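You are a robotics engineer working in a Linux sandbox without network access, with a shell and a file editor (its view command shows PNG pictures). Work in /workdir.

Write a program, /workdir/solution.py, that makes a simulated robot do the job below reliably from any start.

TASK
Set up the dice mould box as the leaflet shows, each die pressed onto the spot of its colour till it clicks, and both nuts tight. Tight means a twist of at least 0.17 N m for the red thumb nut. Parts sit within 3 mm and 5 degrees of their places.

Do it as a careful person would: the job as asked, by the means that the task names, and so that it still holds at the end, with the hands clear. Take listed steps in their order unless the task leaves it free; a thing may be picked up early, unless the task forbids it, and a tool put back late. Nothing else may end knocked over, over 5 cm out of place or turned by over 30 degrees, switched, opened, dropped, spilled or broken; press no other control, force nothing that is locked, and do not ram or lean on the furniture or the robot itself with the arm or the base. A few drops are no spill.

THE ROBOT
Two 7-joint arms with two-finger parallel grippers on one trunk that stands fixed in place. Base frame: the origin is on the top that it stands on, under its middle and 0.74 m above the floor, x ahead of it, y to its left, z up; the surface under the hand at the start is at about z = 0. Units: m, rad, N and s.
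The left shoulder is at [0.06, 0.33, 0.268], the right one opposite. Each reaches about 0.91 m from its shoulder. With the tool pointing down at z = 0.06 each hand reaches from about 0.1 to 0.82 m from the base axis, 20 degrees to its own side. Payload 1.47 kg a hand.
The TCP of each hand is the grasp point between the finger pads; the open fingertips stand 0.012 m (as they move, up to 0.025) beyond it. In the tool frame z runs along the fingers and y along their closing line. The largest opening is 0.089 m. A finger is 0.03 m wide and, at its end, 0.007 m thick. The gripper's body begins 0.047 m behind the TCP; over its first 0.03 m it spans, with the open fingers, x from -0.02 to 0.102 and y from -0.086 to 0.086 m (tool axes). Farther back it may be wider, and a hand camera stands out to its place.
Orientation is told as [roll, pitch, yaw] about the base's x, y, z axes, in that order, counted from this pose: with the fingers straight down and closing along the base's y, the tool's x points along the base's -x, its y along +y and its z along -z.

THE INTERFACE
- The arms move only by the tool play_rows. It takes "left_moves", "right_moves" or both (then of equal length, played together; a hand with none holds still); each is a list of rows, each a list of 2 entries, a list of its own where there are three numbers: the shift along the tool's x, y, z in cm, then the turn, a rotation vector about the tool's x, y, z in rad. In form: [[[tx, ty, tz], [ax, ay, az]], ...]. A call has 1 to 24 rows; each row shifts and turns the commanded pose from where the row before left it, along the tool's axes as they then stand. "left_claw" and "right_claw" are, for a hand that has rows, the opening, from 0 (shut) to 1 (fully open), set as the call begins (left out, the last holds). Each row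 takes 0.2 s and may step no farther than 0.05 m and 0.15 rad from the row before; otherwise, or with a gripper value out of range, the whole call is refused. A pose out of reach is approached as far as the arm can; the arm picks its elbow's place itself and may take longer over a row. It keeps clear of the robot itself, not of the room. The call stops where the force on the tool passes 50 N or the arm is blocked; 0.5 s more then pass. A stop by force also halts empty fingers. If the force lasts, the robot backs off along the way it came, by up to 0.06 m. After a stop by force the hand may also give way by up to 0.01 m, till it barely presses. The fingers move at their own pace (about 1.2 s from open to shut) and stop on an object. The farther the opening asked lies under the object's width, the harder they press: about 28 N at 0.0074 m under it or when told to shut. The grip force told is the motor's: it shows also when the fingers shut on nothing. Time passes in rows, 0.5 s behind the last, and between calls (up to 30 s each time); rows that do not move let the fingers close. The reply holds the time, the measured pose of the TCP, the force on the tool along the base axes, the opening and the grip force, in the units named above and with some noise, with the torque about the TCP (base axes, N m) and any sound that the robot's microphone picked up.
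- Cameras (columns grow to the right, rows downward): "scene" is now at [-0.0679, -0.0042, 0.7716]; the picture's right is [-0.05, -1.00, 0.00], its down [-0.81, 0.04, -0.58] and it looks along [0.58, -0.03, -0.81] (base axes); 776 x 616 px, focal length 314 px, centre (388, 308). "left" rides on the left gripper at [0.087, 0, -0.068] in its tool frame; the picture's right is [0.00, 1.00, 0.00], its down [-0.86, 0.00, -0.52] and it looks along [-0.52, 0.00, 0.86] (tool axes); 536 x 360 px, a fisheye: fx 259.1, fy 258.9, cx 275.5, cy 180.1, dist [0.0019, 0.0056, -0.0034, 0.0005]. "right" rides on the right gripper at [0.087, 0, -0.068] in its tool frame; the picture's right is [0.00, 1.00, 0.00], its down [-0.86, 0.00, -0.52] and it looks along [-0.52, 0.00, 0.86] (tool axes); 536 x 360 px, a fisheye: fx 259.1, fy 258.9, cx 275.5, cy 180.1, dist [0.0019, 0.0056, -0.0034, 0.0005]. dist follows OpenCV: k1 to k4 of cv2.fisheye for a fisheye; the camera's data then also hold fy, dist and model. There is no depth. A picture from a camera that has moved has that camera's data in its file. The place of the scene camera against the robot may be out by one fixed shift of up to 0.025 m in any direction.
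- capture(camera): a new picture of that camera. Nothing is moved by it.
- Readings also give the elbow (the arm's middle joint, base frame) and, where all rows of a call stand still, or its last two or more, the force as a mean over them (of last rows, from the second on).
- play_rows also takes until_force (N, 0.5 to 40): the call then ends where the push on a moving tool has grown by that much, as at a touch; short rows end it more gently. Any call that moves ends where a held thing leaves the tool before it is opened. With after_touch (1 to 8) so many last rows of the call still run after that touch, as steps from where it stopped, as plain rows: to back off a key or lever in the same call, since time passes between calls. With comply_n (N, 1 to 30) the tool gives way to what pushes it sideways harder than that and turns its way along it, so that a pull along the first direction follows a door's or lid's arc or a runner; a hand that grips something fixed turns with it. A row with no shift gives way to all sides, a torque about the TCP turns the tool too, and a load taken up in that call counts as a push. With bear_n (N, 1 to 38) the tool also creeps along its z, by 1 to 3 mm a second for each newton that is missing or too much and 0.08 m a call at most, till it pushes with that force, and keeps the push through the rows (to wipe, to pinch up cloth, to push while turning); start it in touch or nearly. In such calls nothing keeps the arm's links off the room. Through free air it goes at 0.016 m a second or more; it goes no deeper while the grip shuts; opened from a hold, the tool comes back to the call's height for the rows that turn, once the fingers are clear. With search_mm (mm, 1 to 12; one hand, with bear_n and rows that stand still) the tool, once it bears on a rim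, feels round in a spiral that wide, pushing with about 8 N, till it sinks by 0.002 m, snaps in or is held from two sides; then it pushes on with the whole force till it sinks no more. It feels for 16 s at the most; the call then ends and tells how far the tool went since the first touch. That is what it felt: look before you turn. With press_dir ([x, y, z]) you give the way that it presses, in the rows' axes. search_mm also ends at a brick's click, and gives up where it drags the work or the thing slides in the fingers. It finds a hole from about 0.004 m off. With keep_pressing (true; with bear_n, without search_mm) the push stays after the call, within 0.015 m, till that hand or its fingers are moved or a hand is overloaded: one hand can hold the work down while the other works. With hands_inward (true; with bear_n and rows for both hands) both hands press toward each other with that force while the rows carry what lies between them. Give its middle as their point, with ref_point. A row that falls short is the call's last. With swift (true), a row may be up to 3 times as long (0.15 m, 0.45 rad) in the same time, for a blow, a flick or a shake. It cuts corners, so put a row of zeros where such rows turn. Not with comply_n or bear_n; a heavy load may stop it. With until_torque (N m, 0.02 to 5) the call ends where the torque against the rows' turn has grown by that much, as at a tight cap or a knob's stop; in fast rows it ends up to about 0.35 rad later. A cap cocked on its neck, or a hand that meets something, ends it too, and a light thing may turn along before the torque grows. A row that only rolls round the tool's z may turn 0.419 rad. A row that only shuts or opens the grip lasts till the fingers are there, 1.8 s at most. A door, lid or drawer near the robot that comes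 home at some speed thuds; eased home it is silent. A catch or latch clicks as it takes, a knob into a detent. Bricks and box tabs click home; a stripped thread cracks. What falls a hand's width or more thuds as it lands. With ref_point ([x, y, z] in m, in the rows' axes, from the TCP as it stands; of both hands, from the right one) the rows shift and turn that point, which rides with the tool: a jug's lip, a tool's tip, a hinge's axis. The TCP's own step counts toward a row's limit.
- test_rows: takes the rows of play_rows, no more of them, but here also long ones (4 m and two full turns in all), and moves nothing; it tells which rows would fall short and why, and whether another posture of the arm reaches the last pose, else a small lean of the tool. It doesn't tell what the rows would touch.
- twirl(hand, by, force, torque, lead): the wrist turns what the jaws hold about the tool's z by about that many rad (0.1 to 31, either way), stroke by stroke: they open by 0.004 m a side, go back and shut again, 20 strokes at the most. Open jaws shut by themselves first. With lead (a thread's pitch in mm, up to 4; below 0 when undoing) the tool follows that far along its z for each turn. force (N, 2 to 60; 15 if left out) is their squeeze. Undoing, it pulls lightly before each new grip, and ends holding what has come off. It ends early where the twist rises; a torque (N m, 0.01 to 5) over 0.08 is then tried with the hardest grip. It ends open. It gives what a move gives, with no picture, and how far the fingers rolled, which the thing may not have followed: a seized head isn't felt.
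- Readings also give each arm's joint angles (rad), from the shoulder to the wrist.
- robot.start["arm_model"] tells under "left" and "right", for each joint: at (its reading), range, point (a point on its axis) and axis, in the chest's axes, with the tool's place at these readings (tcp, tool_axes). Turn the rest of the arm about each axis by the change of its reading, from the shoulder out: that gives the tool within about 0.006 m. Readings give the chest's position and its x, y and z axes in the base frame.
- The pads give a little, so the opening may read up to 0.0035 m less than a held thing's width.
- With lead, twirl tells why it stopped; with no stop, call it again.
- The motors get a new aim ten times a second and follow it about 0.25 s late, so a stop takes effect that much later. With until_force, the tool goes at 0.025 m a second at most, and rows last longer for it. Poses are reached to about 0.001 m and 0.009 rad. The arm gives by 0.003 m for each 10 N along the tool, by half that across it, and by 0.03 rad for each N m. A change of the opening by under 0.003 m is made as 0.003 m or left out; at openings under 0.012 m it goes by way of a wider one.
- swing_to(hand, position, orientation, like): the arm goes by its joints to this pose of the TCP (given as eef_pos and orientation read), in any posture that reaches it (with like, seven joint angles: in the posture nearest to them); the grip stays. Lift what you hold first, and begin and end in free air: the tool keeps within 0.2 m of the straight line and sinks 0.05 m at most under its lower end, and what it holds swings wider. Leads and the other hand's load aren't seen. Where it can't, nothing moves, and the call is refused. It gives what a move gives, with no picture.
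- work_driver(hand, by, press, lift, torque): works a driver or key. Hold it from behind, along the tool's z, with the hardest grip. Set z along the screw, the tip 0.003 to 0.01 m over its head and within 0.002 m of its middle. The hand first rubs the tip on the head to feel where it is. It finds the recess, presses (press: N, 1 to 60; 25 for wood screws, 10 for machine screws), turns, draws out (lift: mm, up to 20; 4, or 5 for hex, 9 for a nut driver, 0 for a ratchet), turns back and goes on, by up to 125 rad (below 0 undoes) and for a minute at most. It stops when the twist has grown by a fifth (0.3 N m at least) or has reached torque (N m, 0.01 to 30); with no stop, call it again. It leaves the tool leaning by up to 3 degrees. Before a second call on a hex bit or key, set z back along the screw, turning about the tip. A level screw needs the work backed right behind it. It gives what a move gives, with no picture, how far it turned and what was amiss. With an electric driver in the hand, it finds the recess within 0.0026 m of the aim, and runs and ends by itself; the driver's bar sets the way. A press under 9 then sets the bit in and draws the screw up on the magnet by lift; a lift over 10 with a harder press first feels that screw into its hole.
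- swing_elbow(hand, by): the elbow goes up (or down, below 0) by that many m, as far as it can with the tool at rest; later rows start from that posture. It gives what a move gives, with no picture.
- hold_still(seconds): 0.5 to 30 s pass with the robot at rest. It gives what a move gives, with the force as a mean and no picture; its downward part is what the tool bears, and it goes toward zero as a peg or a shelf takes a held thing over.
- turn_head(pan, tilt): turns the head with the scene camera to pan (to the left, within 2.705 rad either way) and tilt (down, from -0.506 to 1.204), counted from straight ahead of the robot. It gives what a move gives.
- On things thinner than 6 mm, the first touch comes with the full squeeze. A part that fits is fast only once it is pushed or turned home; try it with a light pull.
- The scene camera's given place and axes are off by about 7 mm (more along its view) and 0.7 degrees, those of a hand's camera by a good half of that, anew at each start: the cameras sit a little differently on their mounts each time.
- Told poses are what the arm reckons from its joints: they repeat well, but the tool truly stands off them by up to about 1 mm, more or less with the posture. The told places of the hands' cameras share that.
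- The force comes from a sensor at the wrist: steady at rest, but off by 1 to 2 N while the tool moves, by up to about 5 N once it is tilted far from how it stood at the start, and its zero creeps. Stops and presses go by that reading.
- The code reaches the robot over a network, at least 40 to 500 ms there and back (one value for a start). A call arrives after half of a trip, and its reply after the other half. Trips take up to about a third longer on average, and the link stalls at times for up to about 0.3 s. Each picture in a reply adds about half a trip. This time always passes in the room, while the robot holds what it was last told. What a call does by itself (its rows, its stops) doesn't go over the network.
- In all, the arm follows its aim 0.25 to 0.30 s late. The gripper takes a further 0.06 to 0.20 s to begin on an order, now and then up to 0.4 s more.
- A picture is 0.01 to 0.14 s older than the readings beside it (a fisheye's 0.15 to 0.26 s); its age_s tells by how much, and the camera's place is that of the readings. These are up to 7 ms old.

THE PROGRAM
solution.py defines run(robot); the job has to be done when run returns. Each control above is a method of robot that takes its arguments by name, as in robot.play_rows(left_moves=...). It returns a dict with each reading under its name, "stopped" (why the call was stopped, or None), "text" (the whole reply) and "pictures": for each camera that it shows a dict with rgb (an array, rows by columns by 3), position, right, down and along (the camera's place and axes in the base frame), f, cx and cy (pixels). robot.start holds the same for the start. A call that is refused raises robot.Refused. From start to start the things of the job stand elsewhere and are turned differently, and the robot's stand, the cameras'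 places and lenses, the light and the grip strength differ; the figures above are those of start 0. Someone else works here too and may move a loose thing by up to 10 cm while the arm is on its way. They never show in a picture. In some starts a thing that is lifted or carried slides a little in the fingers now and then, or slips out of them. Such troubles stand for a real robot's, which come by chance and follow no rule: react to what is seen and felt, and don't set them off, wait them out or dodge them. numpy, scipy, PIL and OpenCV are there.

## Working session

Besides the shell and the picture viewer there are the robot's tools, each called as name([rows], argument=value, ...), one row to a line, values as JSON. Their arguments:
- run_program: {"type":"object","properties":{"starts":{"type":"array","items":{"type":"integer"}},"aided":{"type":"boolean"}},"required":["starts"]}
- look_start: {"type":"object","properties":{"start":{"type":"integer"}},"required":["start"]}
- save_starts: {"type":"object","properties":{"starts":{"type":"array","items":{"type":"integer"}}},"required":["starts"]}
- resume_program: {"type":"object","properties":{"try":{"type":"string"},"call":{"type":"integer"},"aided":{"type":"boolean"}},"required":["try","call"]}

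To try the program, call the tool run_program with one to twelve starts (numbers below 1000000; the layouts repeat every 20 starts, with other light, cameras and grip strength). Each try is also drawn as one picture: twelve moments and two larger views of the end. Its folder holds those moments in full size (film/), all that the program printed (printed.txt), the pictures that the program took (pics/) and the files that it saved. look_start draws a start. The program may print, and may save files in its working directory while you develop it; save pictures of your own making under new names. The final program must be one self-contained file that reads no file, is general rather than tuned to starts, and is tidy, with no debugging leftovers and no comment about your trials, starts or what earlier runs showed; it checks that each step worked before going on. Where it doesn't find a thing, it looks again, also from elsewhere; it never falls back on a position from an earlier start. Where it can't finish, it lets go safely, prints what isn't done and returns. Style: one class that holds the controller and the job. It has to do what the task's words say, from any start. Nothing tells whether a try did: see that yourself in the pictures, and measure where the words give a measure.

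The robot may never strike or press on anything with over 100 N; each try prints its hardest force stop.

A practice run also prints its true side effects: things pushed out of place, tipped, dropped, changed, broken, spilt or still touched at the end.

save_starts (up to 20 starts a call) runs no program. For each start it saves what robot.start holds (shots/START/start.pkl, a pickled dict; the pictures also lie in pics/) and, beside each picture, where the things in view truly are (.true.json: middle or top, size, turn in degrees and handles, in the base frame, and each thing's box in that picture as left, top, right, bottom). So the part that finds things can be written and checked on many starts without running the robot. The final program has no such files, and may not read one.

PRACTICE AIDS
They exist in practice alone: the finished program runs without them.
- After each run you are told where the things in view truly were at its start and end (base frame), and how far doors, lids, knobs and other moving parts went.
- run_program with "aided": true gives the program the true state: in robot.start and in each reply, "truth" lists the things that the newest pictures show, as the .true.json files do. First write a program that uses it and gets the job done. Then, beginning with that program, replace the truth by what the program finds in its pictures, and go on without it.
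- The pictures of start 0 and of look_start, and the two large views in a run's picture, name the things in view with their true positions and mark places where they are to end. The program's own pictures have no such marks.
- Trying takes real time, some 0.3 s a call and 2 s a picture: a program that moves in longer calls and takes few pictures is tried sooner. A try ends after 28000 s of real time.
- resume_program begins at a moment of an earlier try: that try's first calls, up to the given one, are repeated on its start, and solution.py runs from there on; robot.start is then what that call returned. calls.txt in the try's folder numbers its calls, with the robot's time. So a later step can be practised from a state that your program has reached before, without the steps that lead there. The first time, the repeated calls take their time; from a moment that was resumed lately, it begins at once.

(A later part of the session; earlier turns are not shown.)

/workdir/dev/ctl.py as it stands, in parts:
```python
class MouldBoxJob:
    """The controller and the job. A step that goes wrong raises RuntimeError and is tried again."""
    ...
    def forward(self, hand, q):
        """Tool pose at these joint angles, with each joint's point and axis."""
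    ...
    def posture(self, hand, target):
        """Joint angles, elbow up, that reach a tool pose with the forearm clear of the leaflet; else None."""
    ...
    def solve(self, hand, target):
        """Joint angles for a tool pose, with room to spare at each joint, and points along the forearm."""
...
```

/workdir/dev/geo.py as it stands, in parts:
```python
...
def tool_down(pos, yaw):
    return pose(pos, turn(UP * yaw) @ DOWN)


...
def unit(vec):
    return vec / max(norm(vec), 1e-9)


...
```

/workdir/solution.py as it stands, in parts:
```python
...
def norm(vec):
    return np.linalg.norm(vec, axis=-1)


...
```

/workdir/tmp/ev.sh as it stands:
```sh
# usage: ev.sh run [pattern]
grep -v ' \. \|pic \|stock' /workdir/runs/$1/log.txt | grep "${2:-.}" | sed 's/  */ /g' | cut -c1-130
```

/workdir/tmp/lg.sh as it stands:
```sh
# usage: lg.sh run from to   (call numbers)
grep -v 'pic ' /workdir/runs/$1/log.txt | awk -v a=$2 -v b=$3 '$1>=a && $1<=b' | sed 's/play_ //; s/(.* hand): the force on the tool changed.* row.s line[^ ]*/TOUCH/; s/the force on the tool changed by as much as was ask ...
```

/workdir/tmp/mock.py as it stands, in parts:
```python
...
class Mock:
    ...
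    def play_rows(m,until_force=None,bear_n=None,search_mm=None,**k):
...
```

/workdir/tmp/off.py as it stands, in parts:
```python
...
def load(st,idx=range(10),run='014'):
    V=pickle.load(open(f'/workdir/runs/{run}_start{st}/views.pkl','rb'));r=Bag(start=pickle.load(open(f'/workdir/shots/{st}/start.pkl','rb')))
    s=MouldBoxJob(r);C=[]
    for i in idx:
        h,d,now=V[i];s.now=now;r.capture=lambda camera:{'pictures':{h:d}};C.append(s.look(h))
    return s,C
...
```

```bash
cd /workdir; sh tmp/lg.sh 015_start11 325 375 200; ls runs/015_start11
```

```text
 325 554.2 . r 1 _claw=0.33 [341.6 274. 41.8] F [ 0.5 -0.6 0.6] w29.6 
 326 555.6 . r 4 [341.5 238.4 76.8] F [-0.2 0. 0.7] w29.6 
 327 561.1 . r 24 [ 313.2 -323. 266.7] F [-0.1 -0.8 0.7] w29.6 
 328 563.9 . r 11 [ 303. -535.1 338.8] F [-0.3 -0.5 0.4] w29.6 
 329 568.5 . swing r 0 [ 305. -535.3 340.3] F [-0.7 -0.9 0.5] w29.6 
 329 568.5 put_in left blue
 330 574.2 . l 24 [508.4 -78.3 119.4] F [ 0.4 -0.3 0. ] w21.5 
 331 576.2 . l 6 [ 535.9 -144.8 101. ] F [ 0.2 -0.7 -0.2] w21.5 
 332 576.2 base True 0.72 [ 0.4 -1.3 -0. ] 11.6
 332 576.2 load blue 1 0.57 seen 0.70 [ 0.4 0.4 0.6 -21.5 27. 1.7] truth [-0.6 1.2 -0.5]
 332 576.2 lower_in left 0.005
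 333 577.7 . l 3 [ 536.2 -146.5 65.5] F [ 0.6 -0.5 0.4] w21.5 
 334 578.5 . l 1 [ 539. -145.5 66.7] F [ 0.5 -0.5 0. ] w21.5 
 335 579.3 . l 1 [ 537.7 -146.5 66.4] F [ 0.5 -0.7 -0.3] w21.5 
 336 580.1 . l 1 [ 537.5 -145.2 65.9] F [ 0.6 -0.5 -0.1] w21.5 
 337 581.0 . l 1 [ 539.2 -146.2 66.6] F [ 0.6 -0.6 -0.1] w21.5 
 338 582.8 . l 9 force=4 [ 539. -146.4 63.7] F [ 0.2 -0.4 0.6] w21.5 row 6 (left hand): TOUCH
 339 600.4 . l 2 ear_n=8 ch_mm=3 [ 535.7 -145.9 58.6] F [ 0.7 -1.5 7.7] w21.1 
 340 601.7 . l 2 force=5 [ 535.8 -146.4 58.6] F [ 3.1 -1.2 1.3] w21.1 row 2 (left hand): TOUCH
 340 601.7 lower_in -> True
 340 601.7 press left 24
 341 602.7 . l 2 [ 535.6 -146.6 58.5] F [ 3.1 -0.4 3.3] w21.1 
 342 603.7 . l 2 [ 535.6 -146.6 58.4] F [1.9 0.1 7.3] w21.1 
 343 604.7 . l 2 [ 535.7 -146.6 58.3] F [2.4 0.5 9.5] w21.1 
 344 605.7 . l 2 [ 535.8 -146.8 58.3] F [ 1.4 1.3 12.1] w21.1 
 345 606.7 . l 2 [ 536. -146.8 58.2] F [ 0.5 1.4 14.8] w21.1 
 346 607.7 . l 2 [ 535.9 -146.8 58.1] F [ 0.6 2. 17.3] w21.1 
 347 608.7 . l 2 [ 536. -147. 58.1] F [-0.5 3.3 20.1] w21.1 
 348 609.7 . l 2 [ 536. -147. 58.] F [-0.1 2.7 21.8] w21.1 
 349 610.7 . l 2 [ 535.9 -146.8 57.8] F [ 1. 1. 21.7] w21.1 
 350 611.7 . l 2 [ 535.9 -146.8 57.7] F [ 0.7 1.5 23. ] w21.1 
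 351 612.7 . l 2 [ 535.9 -146.8 57.7] F [ 0.7 1.4 23.1] w21.1 
 352 613.7 . l 2 [ 535.6 -146.6 57.7] F [ 2. -0.2 23.4] w21.1 
 353 615.7 . l 7 [ 535.2 -146.1 58.3] F [ 3.1 -0.4 2. ] w21.1 
 353 615.7 press -> False
 354 616.9 . l 1 _claw=0.31 [ 533.1 -146.8 57.2] F [ 1.4 -0.5 0.5] w28.1 
 355 618.1 . l 3 [ 532.5 -147.5 91.8] F [ 0.4 -0.8 -0.1] w28.1 
 355 618.1 feel_top left 0.0375
 356 619.5 . l 1 _claw=0 [ 538.4 -145.2 88.8] F [ 0.4 -0.5 0.4] w0.0 
 357 620.3 . l 1 _claw=0 [ 538.3 -145.2 88.8] F [ 0.5 -0.5 0.1] w0.0 
 358 623.2 . l 12 force=3 [ 538. -145.6 76.6] F [ 0.2 -0.5 1.1] w0.0 row 12 (left hand): TOUCH
 358 623.2 feel_top -> -0.00039971877488585716
 358 623.2 press left 42
 359 624.2 . l 2 [ 538.3 -145.8 76.4] F [ 0.1 -0.4 2.9] w0.0 
 360 625.3 . l 2 [ 538.5 -145.7 76.2] F [ 0. -0.4 5.6] w0.0 
 361 626.3 . l 2 [ 539. -146. 76.4] F [-0.8 0.7 8. ] w0.0 
 362 627.3 . l 2 [ 539.3 -146.9 75.8] F [-0.5 0.3 10.2] w0.0 
 363 628.3 . l 2 [ 539.5 -147.4 75.7] F [-0.4 0.1 11.7] w0.0 
 364 629.3 . l 2 [ 540.4 -148.4 75.9] F [-0.2 -0.6 13.9] w0.0 
 365 630.3 . l 2 [ 540.7 -148.8 75.8] F [-0.7 0.1 16.5] w0.0 
 366 631.3 . l 2 [ 541.2 -149.2 75.6] F [-1.5 1.3 20.4] w0.0 
 367 632.3 . l 2 [ 540.9 -149.1 75.6] F [-1.6 0.9 22.3] w0.0 
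 368 633.3 . l 2 [ 541. -149.2 75.6] F [-1.6 1.4 24.7] w0.0 
 369 634.3 . l 2 [ 541.3 -149.2 75.6] F [-1.6 1.4 27. ] w0.0 
 370 635.3 . l 2 [ 541.4 -149.4 75.6] F [-2. 1.6 29.4] w0.0 
 371 637.8 . l 9 [ 541.7 -149. 77.1] F [-0.3 0.7 3.4] w0.0 
 371 637.8 press -> False
 372 638.8 . l 2 [ 541.8 -149.4 106. ] F [ 0.5 -0.5 0.2] w0.0 
 372 638.8 !! put_in the blue part is not home
 372 638.8 !! fill the blue part is not home
 372 638.8 free_hands
 373 640.2 . l 4 [ 540.3 -148.6 146. ] F [ 0.3 -0.3 0. ] w0.0 
 374 645.0 . l 20 [306.4 538.1 337.6] F [ 0.5 -0.6 0.2] w0.0 
 374 645.0 survey blue
 375 646.6 . l 5 _claw=0 [459.9 459.7 319.5] F [ 1. -1.2 0.3] w0.0 
calls.txt
film
film.png
log.txt
pics
printed.txt
solution.py
views0.pkl
views1.pkl
```

```bash
cd /workdir; sh tmp/lg.sh 015_start5 125 140 200; grep -n "snap" runs/015_start*/log.txt | cut -c1-200; echo; sh tmp/ev.sh 015_start11 'press\|lower_in\|base \|put_in'
```

```text
 125 224.3 . l 2 [578.9 -27.7 75.9] F [-0.8 0.8 5.5] w0.0 
 126 225.4 . l 2 [579.3 -27.6 76.2] F [-1. 0.7 8. ] w0.0 
 127 226.5 . l 2 [579.4 -27.8 76.1] F [-1.1 1.2 10.4] w0.0 
 128 227.7 . l 2 [579.8 -28.6 75.7] F [-1. 0.7 12.7] w0.0 
 129 228.8 . l 2 [579.8 -29.6 75.3] F [-1.3 0.2 14.8] w0.0 
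 130 229.9 . l 2 [580.3 -29.7 75.2] F [-1.9 0.8 17.6] w0.0 
 131 231.0 . l 2 [580.6 -30.1 75.4] F [-2.1 1.1 20.2] w0.0 
 132 232.2 . l 2 [581.1 -30. 75.2] F [-2.9 1.5 22.6] w0.0 
 133 233.3 . l 2 [581.4 -30.4 75.3] F [-3. 1.8 24.9] w0.0 
 134 234.4 . l 2 [581.8 -30.6 75.3] F [-3.4 2. 28.7] w0.0 
 135 235.5 . l 2 [582. -31. 75.3] F [-3.3 1.2 30.8] w0.0 
 136 238.0 . l 9 [582.2 -30.5 76.6] F [-1. 1.5 3.2] w0.0 
 136 238.0 press -> False
 137 239.3 . l 2 [581.4 -31.5 105.3] F [-0.1 0. 0. ] w0.0 
 137 239.3 !! put_in the green part is not home
 137 239.3 !! fill the green part is not home
 137 239.3 free_hands
 138 240.8 . l 4 [580.4 -30.7 145.5] F [-0.3 -0.1 0.2] w0.0 
 139 245.2 . l 18 [304.6 536.8 339.6] F [-0.6 0. 0. ] w0.0 
 140 246.8 . swing l 0 [305.8 536. 340.4] F [ 0.1 0. -0.2] w0.0 
 140 246.8 survey green
runs/015_start0/log.txt:100:  80  157.8       . play_ l 2 ear_n=8 ch_mm=3 [493.5 -29.4  57.6] F [0.1 0.9 7.1] w21.6 stopped in row 2 (left hand): it sank and bears again, or is held from two sides; th
runs/015_start11/log.txt:132: 105  176.3       . play_ r 2  [ 602.7 -147.7   55. ] F [-8.6 -1.2 24.7] w21.5  snap 
runs/015_start11/log.txt:188: 146  249.0       . play_ l 2  [ 573.9 -128.3   58.2] F [-3.5  3.6 18. ] w16.6  snap 
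runs/015_start11/log.txt:239: 182  316.8       . play_ l 2  [ 544.8 -108.    58.6] F [-3.9  2.2 20.7] w21.8  snap 
runs/015_start11/log.txt:295: 223  386.8       . play_ l 2  [521.3 -89.5  63.4] F [-1.6  6.  22.4] w17.8  snap 
runs/015_start11/log.txt:347: 260  453.0       . play_ l 2  [ 566.6 -163.4   58.4] F [-3.4  2.3 17. ] w21.1  snap 

 54 85.5 base True 0.57 [ 0.2 0.4 -0. ] 6.9
 88 155.8 put_in right green
 90 159.0 base True 0.67 [-0.7 -1.3 -0. ] -9.3
 90 159.0 lower_in right 0.005
 98 169.3 lower_in -> True
 98 169.3 press right 24
 106 177.9 press -> True
 132 223.5 put_in left yellow
 134 226.6 base True 0.77 [ 0.5 1.2 -0. ] 10.4
 134 226.6 lower_in left 0.005
 139 242.0 lower_in -> True
 139 242.0 press left 24
 147 250.6 press -> True
 169 292.1 put_in left orange
 171 295.4 base True 0.72 [-2.4 0.8 -0. ] -0.1
 171 295.4 lower_in left 0.005
 176 310.8 lower_in -> True
 176 310.8 press left 24
 183 318.4 press -> True
 206 365.9 put_in left red
 208 370.9 base True 0.72 [-2.7 1.3 -0. ] 10.7
 208 370.9 lower_in left 0.005
 214 377.8 lower_in -> True
 214 377.8 press left 24
 224 388.6 press -> True
 249 436.5 put_in left purple
 251 441.7 base True 0.34 [-1.8 0.5 -0. ] 24.5
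 251 441.7 lower_in left 0.005
 253 446.0 lower_in -> True
 253 446.0 press left 24
 261 454.6 press -> True
 296 503.4 base True 0.66 [ 0.6 1. -0. ] -35.0
 329 568.5 put_in left blue
 332 576.2 base True 0.72 [ 0.4 -1.3 -0. ] 11.6
 332 576.2 lower_in left 0.005
 340 601.7 lower_in -> True
 340 601.7 press left 24
 353 615.7 press -> False
 358 623.2 press left 42
 371 637.8 press -> False
 372 638.8 !! put_in the blue part is not home
 397 670.4 base True 0.60 [-3. -0.4 -0. ] -14.5
 415 699.7 base True 0.59 [ 0.1 -0.3 -0. ] -0.0
 437 730.5 base True 0.55 [ 1.2 -0.1 -0. ] -0.7
 455 759.0 base True 0.58 [ 0.2 -0.1 -0. ] -1.4
 478 791.3 base True 0.75 [-0.2 0.4 -0. ] -0.6
 497 822.8 base True 0.80 [ 0.1 0. -0. ] -0.1
```

```bash
cd /workdir; ls runs; grep -il snap runs/*/printed.txt runs/*/log.txt 2>/dev/null; ls; ls tmp | head -80
```

```text
002_start1
003_start18
004_start0
005_start0
006_start0
007_start0
008_start0
009_start0
010_start0
011_start0
012_start0
013_start11
013_start18
013_start2
013_start3
014_start0
014_start11
014_start14
014_start16
014_start18
014_start19
014_start2
014_start3
014_start5
014_start7
015_start0
015_start11
015_start18
015_start5
runs/011_start0/printed.txt
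runs/015_start0/log.txt
runs/015_start11/log.txt
__pycache__
dev
old
pics
runs
shots
solution.py
start0
tmp
a.png
b.png
ba.py
ba0.pkl
col.py
ed.py
ev.sh
f2.py
fitdice.py
leaf.py
lg.sh
m.py
m0.png
m10.png
mk2.sh
mo0.txt
mo11.txt
mo18.txt
mo19.txt
mo3.txt
mo7.txt
mock.py
mock0
mock11
mock18
mock19
mock3
mock7
mont.py
o1.txt
o2.txt
off.py
stat.py
sw.py
sw2.py
t1.py
t2.py
t3.py
t4.py
t5.py
t6.py
t7.py
t8.py
t9.py
v.py
world0.pkl
world11.pkl
world18.pkl
world19.pkl
world3.pkl
world7.pkl
```

```bash
cd /workdir; ls old; cat runs/011_start0/printed.txt | cut -c1-220 | head -80; sed -n 100,112p runs/015_start5/calls.txt | cut -c1-200
```

```text
base.py
cam.py
ctl.py
dbg.py
dv.py
e1.py
e_assembly.py
geo.py
parts.py
vis.py
green 0.755544067100548 [ 0.66 -0.37  0.9   0.96]
at t=16.5 p=[ 651.6 -381.8   24.7] F=[-0.8 -0.3  2.6] M=[0.01, -0.02, -0.01] w=35.3 g=0.0 stop=None {}
grip t=17.9 p=[ 651.9 -381.4   25.3] F=[-0.89  0.29  3.24] M=[0.02, 0.02, 0.0] w=18.0 g=28.1 stop=None {}
inA [ -0.08   0.42  -0.33  10.49   9.19 -48.79] 0.4616819257066062
offer t=22.4 p=[ 469.6 -199.9   99.2] F=[ 0.  -0.3 -0.3] M=[0.07, 0.0, -0.03] w=18.0 g=27.7 stop=None {}
near t=27.4 p=[ 470.2 -141.   153.6] F=[-0.1  0.3  0.2] M=[-0.05, -0.02, 0.04] w=33.8 g=0.1 stop=None {}
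fromB [ -0.87  -0.06   0.88   3.4   -2.37 -20.69] 0.5146756617068595
atB t=28.9 p=[ 471.2 -164.2  122.7] F=[0.1 0.2 0.3] M=[-0.02, 0.0, 0.03] w=33.8 g=0.2 stop=None {}
gripB t=30.3 p=[ 471.3 -163.7  122.6] F=[-0.04  0.54  0.35] M=[-0.03, 0.04, 0.09] w=21.6 g=28.1 stop=None {}
   A t=30.3 p=[ 470.1 -200.3   99.5] F=[-0.15 -0.83 -0.17] M=[0.14, -0.08, -0.06] w=18.0 g=28.2 stop=None {}
openA t=31.4 p=[ 470.5 -163.8  121.9] F=[-0.03  0.32  0.32] M=[0.03, -0.03, 0.05] w=21.6 g=28.3 stop=None {}
inB [ 0.09  0.34 -0.47  5.38 -7.63 58.38] 0.3360246412459807
target [492.64 -29.33  55.07]
hover [  1.14  -0.24  -0.76  -3.88 -10.53 -21.66] 0.12183263170834925
down t=45.7 p=[493.6 -29.6  61.4] F=[-0.1  0.3  0.4] M=[0.01, -0.02, 0.01] w=21.6 g=27.7 stop=stopped in row 5 (left hand): the force on the tool changed by as much as was asked; the commanded pose now lies on the row's 
bear8 t=46.9 p=[493.6 -29.6  57. ] F=[0.19 0.42 2.79] M=[0.09, 0.02, 0.01] w=21.6 g=27.9 stop=None {}
bear15 t=48.0 p=[494.  -29.4  55.8] F=[-2.86  3.44 12.48] M=[0.17, 0.2, 0.0] w=21.6 g=27.6 stop=None {'heard': 'snap'}
bear25 t=49.2 p=[494.2 -29.5  55.7] F=[-8.37  8.38 23.66] M=[0.27, 0.18, 0.02] w=21.6 g=28.1 stop=None {}
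bear36 t=50.3 p=[494.7 -29.2  50.7] F=[-11.44  11.38  29.66] M=[0.21, 0.18, 0.01] w=21.6 g=28.3 stop=None {}
open t=52.3 p=[494.2 -28.8  50.6] F=[-0.11  0.14  0.25] M=[0.02, -0.01, 0.0] w=28.1 g=0.0 stop=None {}
yellow 0.8057917785971846 [ 0.53 -0.23  4.6   0.79]
at t=65.5 p=[ 529.4 -211.8   24.7] F=[-1.4 -0.5  3.8] M=[-0.07, 0.03, -0.03] w=34.9 g=0.0 stop=None {}
grip t=67.1 p=[ 529.2 -211.3   25.2] F=[-1.39 -0.42  4.71] M=[-0.04, 0.08, 0.0] w=17.6 g=27.3 stop=None {}
inA [ -1.45  -0.18   0.56 -12.32  11.84   1.57] 0.7237804593584728
offer t=76.3 p=[ 469.2 -200.2  100.7] F=[ 0.1 -0.1 -0.1] M=[0.04, 0.02, -0.02] w=17.6 g=28.1 stop=None {}
near t=79.1 p=[ 467.3 -134.2  139.2] F=[-0.4  0.1  0.3] M=[-0.01, -0.06, 0.09] w=33.8 g=0.2 stop=None {}
fromB [ 0.75 -0.82  0.57 19.17 -1.03  7.96] 0.4799356524141324
atB t=80.6 p=[ 468.7 -158.   110.9] F=[-1.9  3.3  6.8] M=[-0.23, -0.1, -0.04] w=34.6 g=1.5 stop=None {}
gripB t=82.0 p=[ 468.2 -161.1  115.6] F=[-2.25  1.81  9.8 ] M=[-0.08, -0.02, 0.07] w=16.9 g=28.2 stop=None {}
   A t=82.0 p=[ 469.5 -199.6   96.9] F=[ 2.05 -1.97 -9.69] M=[-0.34, 0.03, -0.13] w=17.6 g=27.9 stop=None {}
openA t=83.1 p=[ 470.7 -159.1  114.3] F=[-1.08  1.65 10.44] M=[-0.19, -0.21, 0.11] w=16.9 g=28.1 stop=None {}
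inB [ 0.04  1.41 -0.14 17.5  -2.6  31.07] 0.3325238349566816
target [520.62 -12.66  55.26]
hover [  0.73   1.1    0.82   4.08 -21.16  26.94] 0.1870221892342265
down t=99.2 p=[520.8 -13.   53.4] F=[-0.2 -0.8 -7.5] M=[-0.06, -0.01, 0.01] w=16.9 g=28.1 stop=None {}
bear8 t=100.3 p=[521.2 -13.5  52. ] F=[-0.23 -2.25 -3.92] M=[0.16, 0.16, -0.01] w=16.9 g=28.1 stop=None {}
bear15 t=101.5 p=[521.4 -13.8  51.5] F=[-4.17  0.25  3.63] M=[0.17, 0.17, -0.03] w=16.9 g=28.0 stop=None {}
bear25 t=102.6 p=[521.6 -13.8  51.5] F=[-9.34  3.41 13.48] M=[0.19, 0.19, 0.0] w=16.9 g=27.6 stop=None {}
bear36 t=103.8 p=[521.5 -13.8  51.3] F=[-14.3    6.73  24.19] M=[0.22, 0.25, 0.03] w=16.9 g=28.1 stop=None {}
open t=106.2 p=[520.4 -12.4  51.6] F=[-0.39  0.02 -1.92] M=[0.01, -0.01, -0.01] w=28.4 g=0.0 stop=None {}
orange 0.9120542746862204 [ 0.61 -0.34  1.65  1.53]
at t=119.6 p=[ 614.2 -359.3   24.6] F=[-0.3 -0.3  1. ] M=[0.0, 0.0, 0.01] w=34.9 g=0.2 stop=stopped in row 4 (right hand): the force on the tool changed by as much as was asked; the commanded pose now lies on the row's l
grip t=121.0 p=[ 613.9 -359.2   25.3] F=[-1.12 -0.18  1.91] M=[0.04, 0.04, 0.0] w=17.6 g=28.3 stop=None {}
inA [ 0.23 -0.04 -0.94 14.09 -3.89 -9.92] 0.6412717038424083
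offer t=125.7 p=[ 469.6 -201.4  100.8] F=[-0.3 -0.1 -0.2] M=[0.05, -0.02, -0.06] w=17.6 g=28.0 stop=None {}
near t=128.4 p=[ 470.1 -139.4  137.5] F=[0.2 0.5 0.2] M=[-0.06, 0.01, 0.01] w=34.6 g=0.1 stop=None {}
fromB [ 0.08  0.3   0.07  0.02 -3.58 -1.78] 0.5042210499836273
atB t=130.0 p=[ 470.5 -161.8  108.4] F=[0.1 2.  3.1] M=[0.13, -0.05, 0.09] w=41.8 g=11.6 stop=None {}
gripB t=130.9 p=[ 470.4 -162.1  106.5] F=[-0.42  2.71  3.1 ] M=[0.1, -0.03, 0.1] w=41.0 g=18.6 stop=None {}
   A t=130.9 p=[ 469.9 -202.    99.9] F=[ 0.38 -2.71 -2.9 ] M=[-0.16, 0.04, -0.1] w=17.6 g=27.8 stop=None {}
openA t=131.8 p=[ 470.3 -161.4  105.5] F=[-0.15  1.41  1.43] M=[-0.05, 0.01, 0.0] w=31.3 g=1.2 stop=stopped in row 1 (left hand): the held thing left the tool; the commanded pose is now the measured one {'stopped in row 
inB [0. 0. 0. 0. 0. 0.] 0.0
target [548.13   2.78  56.8 ]
hover [-0.18  0.7  -0.02 -2.4  -0.82 -8.23] 0.013379988119140072
down t=147.9 p=[548.3   2.5  52.9] F=[ 0.  -0.1 -0.2] M=[0.01, 0.01, 0.0] w=0.0 g=23.0 stop=None {}
bear8 t=149.1 p=[549.    2.5  44.4] F=[-0.45  0.19  1.44] M=[0.01, 0.04, 0.0] w=0.0 g=23.1 stop=None {}
bear15 t=150.3 p=[549.1   2.5  44.4] F=[-5.38  3.56 13.08] M=[0.16, 0.19, -0.01] w=0.0 g=22.9 stop=None {}
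bear25 t=151.4 p=[549.1   2.5  44.4] F=[-10.62   6.78  23.48] M=[0.25, 0.34, 0.0] w=0.0 g=22.5 stop=None {}
bear36 t=152.6 p=[549.2   2.4  44.4] F=[-16.38  10.14  34.44] M=[0.4, 0.48, -0.02] w=0.0 g=22.7 stop=None {}
open t=154.6 p=[549.2   2.7  44.3] F=[0.05 0.01 0.29] M=[-0.02, 0.01, -0.01] w=28.1 g=0.0 stop=None {}
100 191.7 s swing_to
101 194.5 s play_rows
102 194.7 s capture
103 196.5 s play_rows
104 197.4 s play_rows
105 198.3 s play_rows
106 199.3 s play_rows
107 200.2 s play_rows
108 202.6 s play_rows
109 203.7 s play_rows
110 204.8 s play_rows
111 205.9 s play_rows
112 207.0 s play_rows
```

```bash
cd /workdir; sh tmp/lg.sh 015_start0 70 84 300; sed -n 100p runs/015_start0/log.txt; sh tmp/lg.sh 015_start11 89 108 200;  sh tmp/lg.sh 015_start11 134 148 200
```

```text
 70 129.5 . l 1 _claw=0 [590.2 -83.5 61.7] F [ 0.1 -0. 0.2] w21.6 
 71 130.7 . r 1 _claw=0.34 [ 589.6 -125.8 42. ] F [-0.2 0. 0.1] w29.5 
 72 132.0 . r 4 [ 589.7 -160.7 79.2] F [0. 0. 0.2] w29.5 
 73 137.4 . r 24 [ 326.2 -509.1 320.1] F [0.3 0.2 0. ] w29.5 
 74 138.6 . r 3 [ 304.9 -536.7 339.4] F [0. 0.1 0.1] w29.5 
 75 144.4 . swing r 0 [ 305.4 -536.1 340.6] F [0. 0. 0.] w29.5 
 75 144.4 put_in left green
 76 148.6 . l 14 [493.1 -31. 102. ] F [ 0. -0.2 -0.2] w21.6 
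 77 148.6 base True 0.51 [ 0.4 -0. -0. ] -15.8
 77 148.6 load green 1 0.73 seen 0.76 [ -0.6 -0.9 0.2 11. -13.3 -1.1] truth [-0.2 -0.9 0. ]
 77 148.6 lower_in left 0.005
 78 150.0 . l 3 [492.9 -30.3 66.3] F [0.1 0. 0. ] w21.6 
 79 151.6 . l 9 force=4 [493. -30.3 63.4] F [0. 0.1 0.3] w21.6 row 5 (left hand): TOUCH
 80 157.8 . l 2 ear_n=8 ch_mm=3 [493.5 -29.4 57.6] F [0.1 0.9 7.1] w21.6 row 2 (left hand): SANK; the commanded pose is now th snap 
 81 158.8 . l 2 force=5 [493.6 -29.4 57.6] F [-1.1 1.5 4.2] w21.6 
 81 158.8 lower_in -> True
 82 160.4 . l 1 _claw=0.31 [493.5 -29.3 57.5] F [0.2 0.1 0.1] w27.4 
 83 161.7 . l 3 [493.8 -29.7 91.1] F [0.3 0. 0.2] w27.4 
 84 162.7 . l 2 [493.2 -29.3 120.2] F [ 0.1 0. -0.2] w27.4 
 84 162.7 fill yellow
 84 162.7 choose yellow right False 4.5 [ 525.3 -242.1 26.9] open 34
  80  157.8       . play_ l 2 ear_n=8 ch_mm=3 [493.5 -29.4  57.6] F [0.1 0.9 7.1] w21.6 stopped in row 2 (left hand): it sank and bears again, or is held from two sides; the commanded pose is now th snap 
 89 159.0 . r 12 [ 603.3 -146.9 98.9] F [-0.2 0. -0.2] w21.5 
 90 159.0 base True 0.67 [-0.7 -1.3 -0. ] -9.3
 90 159.0 load green 1 0.64 seen 0.74 [ -0.9 0.6 1.9 1.5 -16.3 0.5] truth [-0.4 0.5 2.2]
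 90 159.0 lower_in right 0.005
 91 160.4 . r 3 [ 602.5 -149. 64.7] F [-0.2 -0.1 0. ] w21.5 
 92 161.2 . r 1 [ 602.7 -148.1 66.6] F [-0.3 -0.3 0. ] w21.5 
 93 162.0 . r 1 [ 602.1 -146.7 66.7] F [-0.4 -0.3 -0.1] w21.5 
 94 162.8 . r 1 [ 602.1 -148.2 66.7] F [-0.1 -0.3 0.2] w21.5 
 95 163.6 . r 1 [ 603.4 -147.2 68. ] F [-0.2 -0.3 0.2] w21.5 
 96 165.6 . r 9 force=4 [ 603. -147.1 62. ] F [-0.6 -0.3 0.4] w21.5 row 7 (right hand): TOUCH
 97 168.5 . r 2 ear_n=8 ch_mm=3 [ 602.9 -147.3 56.7] F [-2.2 -0.3 6.3] w21.5 row 2 (right hand): SANK; the commanded pose is now t 
 98 169.3 . r 1 force=5 [ 603. -147.4 56.7] F [-1.2 0.2 2.6] w21.5 
 98 169.3 lower_in -> True
 98 169.3 press right 24
 99 170.2 . r 2 [ 603. -147.4 56.6] F [-4.4 0. 8.4] w21.5 
 100 171.2 . r 2 [ 603. -147.4 56.6] F [-4.3 -0.3 11.2] w21.5 
 101 172.2 . r 2 [ 603.1 -147.4 56.6] F [-6.1 -0.5 14.9] w21.5 
 102 173.2 . r 2 [ 603.2 -147.4 56.4] F [-5.3 -0.8 17.4] w21.5 
 103 174.3 . r 2 [ 603.7 -147.5 56.2] F [-4.8 -0.1 19.8] w21.5 
 104 175.3 . r 2 [ 603.8 -147.5 55.8] F [-3.9 -0.3 22. ] w21.5 
 105 176.3 . r 2 [ 602.7 -147.7 55. ] F [-8.6 -1.2 24.7] w21.5 snap 
 106 177.9 . r 5 [ 602.6 -147.7 55. ] F [-0.5 -0.6 0.4] w21.5 
 106 177.9 press -> True
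 107 178.9 . r 1 _claw=0.31 [ 602.6 -147.7 55. ] F [-0.3 -0.2 0.2] w27.4 
 108 180.2 . r 3 [ 601.2 -148.2 89.9] F [-0.4 0.2 -0.1] w27.4 
 134 226.6 base True 0.77 [ 0.5 1.2 -0. ] 10.4
 134 226.6 load yellow 1 0.51 seen 0.47 [ 0.4 0.2 -0.2 1.8 36.8 -5.4] truth [-1.3 0.2 -0.7]
 134 226.6 lower_in left 0.005
 135 228.2 . l 4 [ 578.3 -127.6 65.3] F [ 0.2 -0.1 0.1] w16.6 
 136 229.0 . l 1 [ 576.6 -128.5 65.6] F [ 0.4 0.1 -0.2] w16.6 
 137 229.8 . l 1 [ 577.1 -128.5 66.7] F [ 0.1 -0.2 -0.1] w16.6 
 138 232.0 . l 9 force=4 [ 577.7 -129.3 60.1] F [ 0.7 -0.6 0.8] w16.6 row 8 (left hand): TOUCH
 139 242.0 . l 2 ear_n=8 ch_mm=3 [ 572.7 -129.2 59.8] F [ 0.3 -0.4 7.6] w16.6 row 2 (left hand): SANK; the commanded pose is now th 
 139 242.0 lower_in -> True
 139 242.0 press left 24
 140 243.0 . l 2 [ 572.8 -129.2 59.7] F [-3.1 1.2 4. ] w16.6 
 141 244.0 . l 2 [ 572.9 -129.1 59.6] F [-4.2 1.2 6.3] w16.6 
 142 245.0 . l 2 [ 572.8 -129.1 59.5] F [-4. 1.4 8.7] w16.6 
 143 246.0 . l 2 [ 572.8 -128.8 59.3] F [-3.1 1.4 10.6] w16.6 
 144 247.0 . l 2 [ 572.9 -128.9 59.1] F [-3.9 2.4 13.3] w16.6 
 145 248.0 . l 2 [ 572.7 -128.9 59. ] F [-3.8 2.9 15.7] w16.6 
 146 249.0 . l 2 [ 573.9 -128.3 58.2] F [-3.5 3.6 18. ] w16.6 snap 
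 147 250.6 . l 5 [ 573.9 -128.1 58.2] F [-1.6 -1.8 0.9] w16.6 
 147 250.6 press -> True
 148 252.2 . l 1 _claw=0.26 [ 575.8 -128. 57.6] F [-0.2 -0.4 0.2] w23.3 
```

```bash
cd /workdir; cat old/base.py | head -70; cp solution.py tmp/sol_015.py
cat > tmp/x1.py <<'EOF'
import numpy as np
from scipy.spatial.transform import Rotation
np.set_printoptions(precision=1, suppress=True, linewidth=200)
DOWN = np.diag([-1.0, 1.0, -1.0])
def run(robot):
    h = "left"
    def show(tag, r):
        print(tag, "%.1f" % r["time_s"], np.array(r[h + "_eef_pos"]) * 1e3, "F", np.array(r.get(h + "_mean force", r[h + "_wrist_force"])), "M", r[h + "_ft_torque"], "w %.1f" % (r[h + "_grip_width"] * 1e3), (r["stopped"] or "")[:80], r.get("heard", ""))
        return r
    r = show("start", robot.start)
    print([k for k in r])
    Z = [[0, 0, 0], [0, 0, 0]]
    r = show("touch", robot.play_rows(left_moves=[[[0, 0, 0.15], [0, 0, 0]]] * 12, until_force=3))
    R = Rotation.from_euler("xyz", r[h + "_orientation"]).as_matrix() @ DOWN
    p = np.array(r[h + "_eef_pos"]); inward = np.array([0.06, 0.33, 0]) - p; inward[2] = 0; inward /= np.linalg.norm(inward)
    d = np.array([0, 0, -1.0]) + 0.45 * inward; d /= np.linalg.norm(d)
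    for n in (10, 20, 28, 33, 38):
        try:
            show("bear%d" % n, robot.play_rows(left_moves=[Z] * 6, bear_n=n, press_dir=(R.T @ d).tolist(), keep_pressing=True))
        except robot.Refused as e:
            print("refused", e); break
    r = show("up", robot.play_rows(left_moves=[[[0, 0, -0.5], [0, 0, 0]]] * 8))
    print(r["text"][:1500])
EOF
cp tmp/x1.py solution.py
```

```text
import numpy as np, cv2, pickle, time
from scipy.spatial.transform import Rotation as Rot
R0=np.diag([-1.,1,-1])
def rpy2R(o): return Rot.from_euler('xyz',o).as_matrix()@R0
def R2rpy(R): return Rot.from_matrix(R@R0).as_euler('xyz')
class Ex:
    def __init__(s,robot):
        s.r=robot; s.last=robot.start; s.n=0; s.log=[]
    def pose(s,h):
        return np.array(s.last[h+'_eef_pos']),rpy2R(s.last[h+'_orientation'])
    def rows(s,h,p,R,step=0.04,astep=0.13):
        p0,Ra=s.pose(h)
        rv=Rot.from_matrix(Ra.T@R).as_rotvec()
        n=int(max(1,np.ceil(np.linalg.norm(p-p0)/step),np.ceil(np.linalg.norm(rv)/astep)))
        out=[];Rc=Ra
        for i in range(n):
            out.append([list(Rc.T@(p-p0)/n*100),list(rv/n)])
            Rc=Rc@Rot.from_rotvec(rv/n).as_matrix()
        return out
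    def move(s,h,p,R,step=0.04,astep=0.13,claw=None,**kw):
        rows=s.rows(h,np.array(p,float),R,step,astep)
        for i in range(0,len(rows),24):
            a={h+'_moves':rows[i:i+24]}
            if claw is not None: a[h+'_claw']=claw
            s.last=s.r.play_rows(**a,**kw)
            if s.last['stopped']: print('stopped',s.last['stopped']); break
        return s.last
    def swing(s,h,p,o,**kw):
        s.last=s.r.swing_to(hand=h,position=list(p),orientation=list(o),**kw); return s.last
    def snap(s,c,name):
        r=s.r.capture(camera=c); r['state']={k:v for k,v in s.last.items() if k!='pictures'}
        pickle.dump(r,open(name+'.pkl','wb'))
        cv2.imwrite(name+'.png',r['pictures'][c]['rgb'][...,::-1])
        return r['pictures'][c]
    def look(s,h,T,yaw,dist,name,pitch=0.0,off=0.0,roll=0.0):
        R=rpy2R([roll,pitch,yaw])
        a=np.radians(31)+off
        d=R@np.array([-np.sin(a),0,np.cos(a)])
        cam=np.array(T)-d*dist
        p=cam-R@np.array([0.087,0,-0.068])
        s.move(h,p,R)
        s.last=s.r.hold_still(seconds=0.5)
        return s.snap(h,name)
```

resume_program(try="015_start5", call=122)

```text
start 5: the program ran to its end; ended at 235 s after 7 calls; force stops 0; side effects: none; picture: runs/016_start5/film.png
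truly, at the start (base frame, m): mould base middle [0.528, -0.033, 0.044], turned -15.0 degrees; grooved post middle [0.358, 0.024, 0.029], turned -33.0 degrees; grooved post middle [0.431, 0.348, 0.029], turned -70.0 degrees; grooved post middle [0.63, 0.317, 0.029], turned 59.0 degrees; grooved post middle [0.428, 0.169, 0.029], turned -105.0 degrees; long acrylic wall middle [0.515, 0.191, 0.03], turned 90.0 degrees; long acrylic wall middle [0.571, 0.191, 0.03], turned 90.0 degrees; short acrylic wall middle [0.515, 0.326, 0.03], turned 90.0 degrees; short acrylic wall middle [0.571, 0.326, 0.03], turned 90.0 degrees; clamp frame middle [0.326, -0.319, 0.005], turned 11.0 degrees; red four-sided die middle [0.421, -0.168, 0.006], turned 4.0 degrees; orange six-sided die middle [0.53, -0.245, 0.01], turned 35.0 degrees; yellow eight-sided die middle [0.339, -0.118, 0.009], turned -33.0 degrees; green ten-sided die middle [0.633, -0.28, 0.01], turned -176.0 degrees; pink percentile die middle [0.495, -0.17, 0.01], turned -95.0 degrees; blue twelve-sided die middle [0.629, -0.436, 0.01], turned -83.0 degrees
truly, at the end (base frame, m): mould base middle [0.528, -0.033, 0.044], turned -15.0 degrees; grooved post middle [0.358, 0.024, 0.029], turned -33.0 degrees; grooved post middle [0.431, 0.348, 0.029], turned -70.0 degrees; grooved post middle [0.63, 0.317, 0.029], turned 59.0 degrees; grooved post middle [0.428, 0.169, 0.029], turned -105.0 degrees; long acrylic wall middle [0.515, 0.191, 0.03], turned 90.0 degrees; long acrylic wall middle [0.571, 0.191, 0.03], turned 90.0 degrees; short acrylic wall middle [0.515, 0.326, 0.03], turned 90.0 degrees; short acrylic wall middle [0.571, 0.326, 0.03], turned 90.0 degrees; clamp frame middle [0.326, -0.319, 0.005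], turned 11.0 degrees; red four-sided die middle [0.421, -0.168, 0.006], turned 4.0 degrees; orange six-sided die middle [0.53, -0.245, 0.01], turned 35.0 degrees; yellow eight-sided die middle [0.339, -0.118, 0.009], turned -33.0 degrees; green ten-sided die middle [0.579, -0.028, 0.033], turned 14.0 degrees; pink percentile die middle [0.495, -0.17, 0.01], turned -95.0 degrees; blue twelve-sided die middle [0.629, -0.436, 0.01], turned -83.0 degrees
start 219.2 [578.2 -27.1  88.9] F [-0.1 -0.   0.2] M [0.01, -0.01, 0.01] w 0.0  
['stopped', 'text', 'time_s', 'left_eef_pos', 'left_orientation', 'left_wrist_force', 'left_mean force', 'left_ft_torque', 'left_grip_width', 'left_gripper_force', 'left_joint angles', 'left_elbow', 'right_eef_pos', 'right_orientation', 'right_wrist_force', 'right_mean force', 'right_ft_torque', 'right_grip_width', 'right_gripper_force', 'right_joint angles', 'right_elbow', "left joints allow a turn about the tool's z of", 'chest position', 'chest axes', 'head pan, tilt', 'pictures', 'arm_model']
touch 222.1 [577.6 -27.6  76.6] F [0.1 0.1 0.8] M [-0.01, 0.0, 0.01] w 0.0 stopped in row 11 (left hand): the force on the tool changed by as much as was a 
bear10 224.0 [577.3 -26.9  75.8] F [ 0.3 -0.1  7.7] M [0.0, -0.01, 0.01] w 0.0  
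bear20 225.9 [576.6 -26.2  75.5] F [ 0.8 -0.2 18.1] M [-0.05, -0.04, 0.0] w 0.0  
bear28 227.9 [577.1 -26.4  74.3] F [ 2.  -1.1 26.5] M [-0.04, -0.13, 0.02] w 0.0  snap
bear33 229.8 [577.  -26.3  74.3] F [ 2.1 -1.1 33.4] M [-0.06, -0.09, 0.01] w 0.0  
bear38 232.2 [576.4 -25.7  75.1] F [ 2.  -0.8 39.2] M [0.03, 0.04, 0.0] w 0.0 stopped in row 6 (left hand): the arm was blocked; the commanded pose is now the 
up 234.6 [574.9 -24.8 113.9] F [-0.4 -0.1  0. ] M [0.01, -0.06, 0.01] w 0.0  
time_s: 234.6
left_eef_pos: [0.5749, -0.0248, 0.1139]
left_orientation: [-0.003, 0.063, 2.456]
left_wrist_force: [-0.4, -0.1, 0.0]
left_ft_torque: [0.01, -0.06, 0.01]
left_grip_width: 0.0
left_gripper_force: 21.7
left_joint angles: [0.515, 0.593, 0.11, 1.573, -0.075, 0.916, -0.038]
left_elbow: [0.2369, 0.2231, 0.4819]
right_eef_pos: [0.305, -0.5355, 0.3401]
right_orientation: [0.002, 0.002, 2.444]
right_wrist_force: [0.1, 0.2, 0.3]
right_ft_torque: [-0.04, 0.01, 0.0]
right_grip_width: 0.0297
right_gripper_force: 0.1
right_joint angles: [-0.696, -0.539, 0.0, 2.218, -0.002, 1.463, 0.002]
right_elbow: [-0.0211, -0.262, 0.5458]
left joints allow a turn about the tool's z of: [3.491, -3.491]
chest position: [0.0, 0.0001, 0.2681]
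chest axes: [[1.0, 0.0, 0.0], [0.0, 1.0, 0.0], [0.0, 0.0, 1.0]]
head pan, tilt: [0.01, 0.995]
stops so far: 1
```

```bash
cd /workdir; export OMP_NUM_THREADS=1 OPENBLAS_NUM_THREADS=1; cat tmp/off.py; cat > tmp/c1.py <<'EOF'
import pickle
src="".join(open('/workdir/dev/'+f).read() for f in ("geo.py","vis.py","parts.py","ctl.py","see.py","job.py"))
exec(src)
np.set_printoptions(precision=3, suppress=True, linewidth=200)
st=pickle.load(open('/workdir/shots/5/start.pkl','rb'))
job=MouldBoxJob(Bag(start=st))
def C(hand,q,c):
    T,P,A=job.forward(hand,q)
    J=np.c_[np.cross(A,T[:3,3]-P),A].T
    return T,J@np.diag(c)@J.T
for c in ([1,1,1,1,1,1,1],[1,1,1,1,3,3,3],[1,1,2,2,4,4,4]):
  print(c)
  for p in ([0.577,-0.027,0.076],[0.549,0.0025,0.044],[0.494,-0.03,0.056],[0.4,0.2,0.076],[0.35,0.3,0.076],[0.65,-0.1,0.076]):
    q=job.posture("left",tool_down(p,2.456))
    T,M=C("left",q,c)
    r=unit((T[:3,3]-job.arms["left"].points[0])*[1,1,0])
    d=M[:,2]; F=np.linalg.solve(M,[0,0,1,0,0,0]); F3=np.linalg.solve(M[:3,:3],[0,0,1])
    print(p,"Czz %.3f ratio %.3f tilt/z %.2f"%(d[2],d[:3]@r/d[2],norm(d[3:])/d[2]),"pure-down force ratio %.2f"%(F3@r/F3[2]))
EOF
python tmp/c1.py
```

```text
import pickle,json,time,sys
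for f in ('geo','vis','parts'): exec(open(f'/workdir/dev/{f}.py').read())
exec(open('/workdir/dev/ctl.py').read()+open('/workdir/dev/see.py').read())
np.set_printoptions(precision=2,suppress=True,linewidth=170)
def truth(st):
    out={}
    for c in ('scene','left','right'):
        for t in json.load(open(f'/workdir/shots/{st%20}/pics/000_{c}.true.json'))['things']: out[(t['name'],tuple(t['centre']))]=t
    return list(out.values())
def load(st,idx=range(10),run='014'):
    V=pickle.load(open(f'/workdir/runs/{run}_start{st}/views.pkl','rb'));r=Bag(start=pickle.load(open(f'/workdir/shots/{st}/start.pkl','rb')))
    s=MouldBoxJob(r);C=[]
    for i in idx:
        h,d,now=V[i];s.now=now;r.capture=lambda camera:{'pictures':{h:d}};C.append(s.look(h))
    return s,C
def over(cam,things,k=1):
    im=(cv2.resize(cam.rgb**.8*(.6+.4*cam.clear[...,None]),None,fx=k,fy=k,interpolation=cv2.INTER_CUBIC).clip(0,1)*255).astype('uint8')
    for sh,T in things:
        P=carry(T,sh.points);a,b,t=outline(cam,P,sh)
        for p in ((project(cam,P[a]+t*(P[b]-P[a]))+.5)*k-.5)[::2 if k==1 else 1]:
            i,j=int(round(p[1])),int(round(p[0]))
            if 0<=i<im.shape[0] and 0<=j<im.shape[1]: im[i,j]=(255,0,255)
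    return im
def sheet(L,cols,f='/workdir/tmp/a.png'):
    h=max(i.shape[0] for i in L);w=max(i.shape[1] for i in L)
    L=[np.pad(i,((0,h-i.shape[0]),(0,w-i.shape[1]),(0,0))) for i in L];L+=[L[0]*0]*(-len(L)%cols)
    cv2.imwrite(f,np.vstack([np.hstack(L[i:i+cols]) for i in range(0,len(L),cols)])[...,::-1])
def xyy(T): return None if T is None else np.r_[T[:2,3]*1e3,np.degrees(heading(T[:3,0]))].round(0)
[1, 1, 1, 1, 1, 1, 1]
[0.577, -0.027, 0.076] Czz 0.561 ratio 0.522 tilt/z 1.97 pure-down force ratio -1.20
[0.549, 0.0025, 0.044] Czz 0.493 ratio 0.634 tilt/z 2.11 pure-down force ratio -1.05
[0.494, -0.03, 0.056] Czz 0.461 ratio 0.652 tilt/z 2.19 pure-down force ratio -1.01
[0.4, 0.2, 0.076] Czz 0.248 ratio 1.009 tilt/z 3.11 pure-down force ratio -0.75
[0.35, 0.3, 0.076] Czz 0.201 ratio 1.176 tilt/z 3.48 pure-down force ratio -0.71Traceback (most recent call last):
  File "/workdir/tmp/c1.py", line 15, in <module>
    T,M=C("left",q,c)
        ~^^^^^^^^^^^^
  File "/workdir/tmp/c1.py", line 8, in C
    T,P,A=job.forward(hand,q)
          ~~~~~~~~~~~^^^^^^^^
  File "<string>", line 541, in forward
TypeError: unsupported operand type(s) for -: 'NoneType' and 'float'
```

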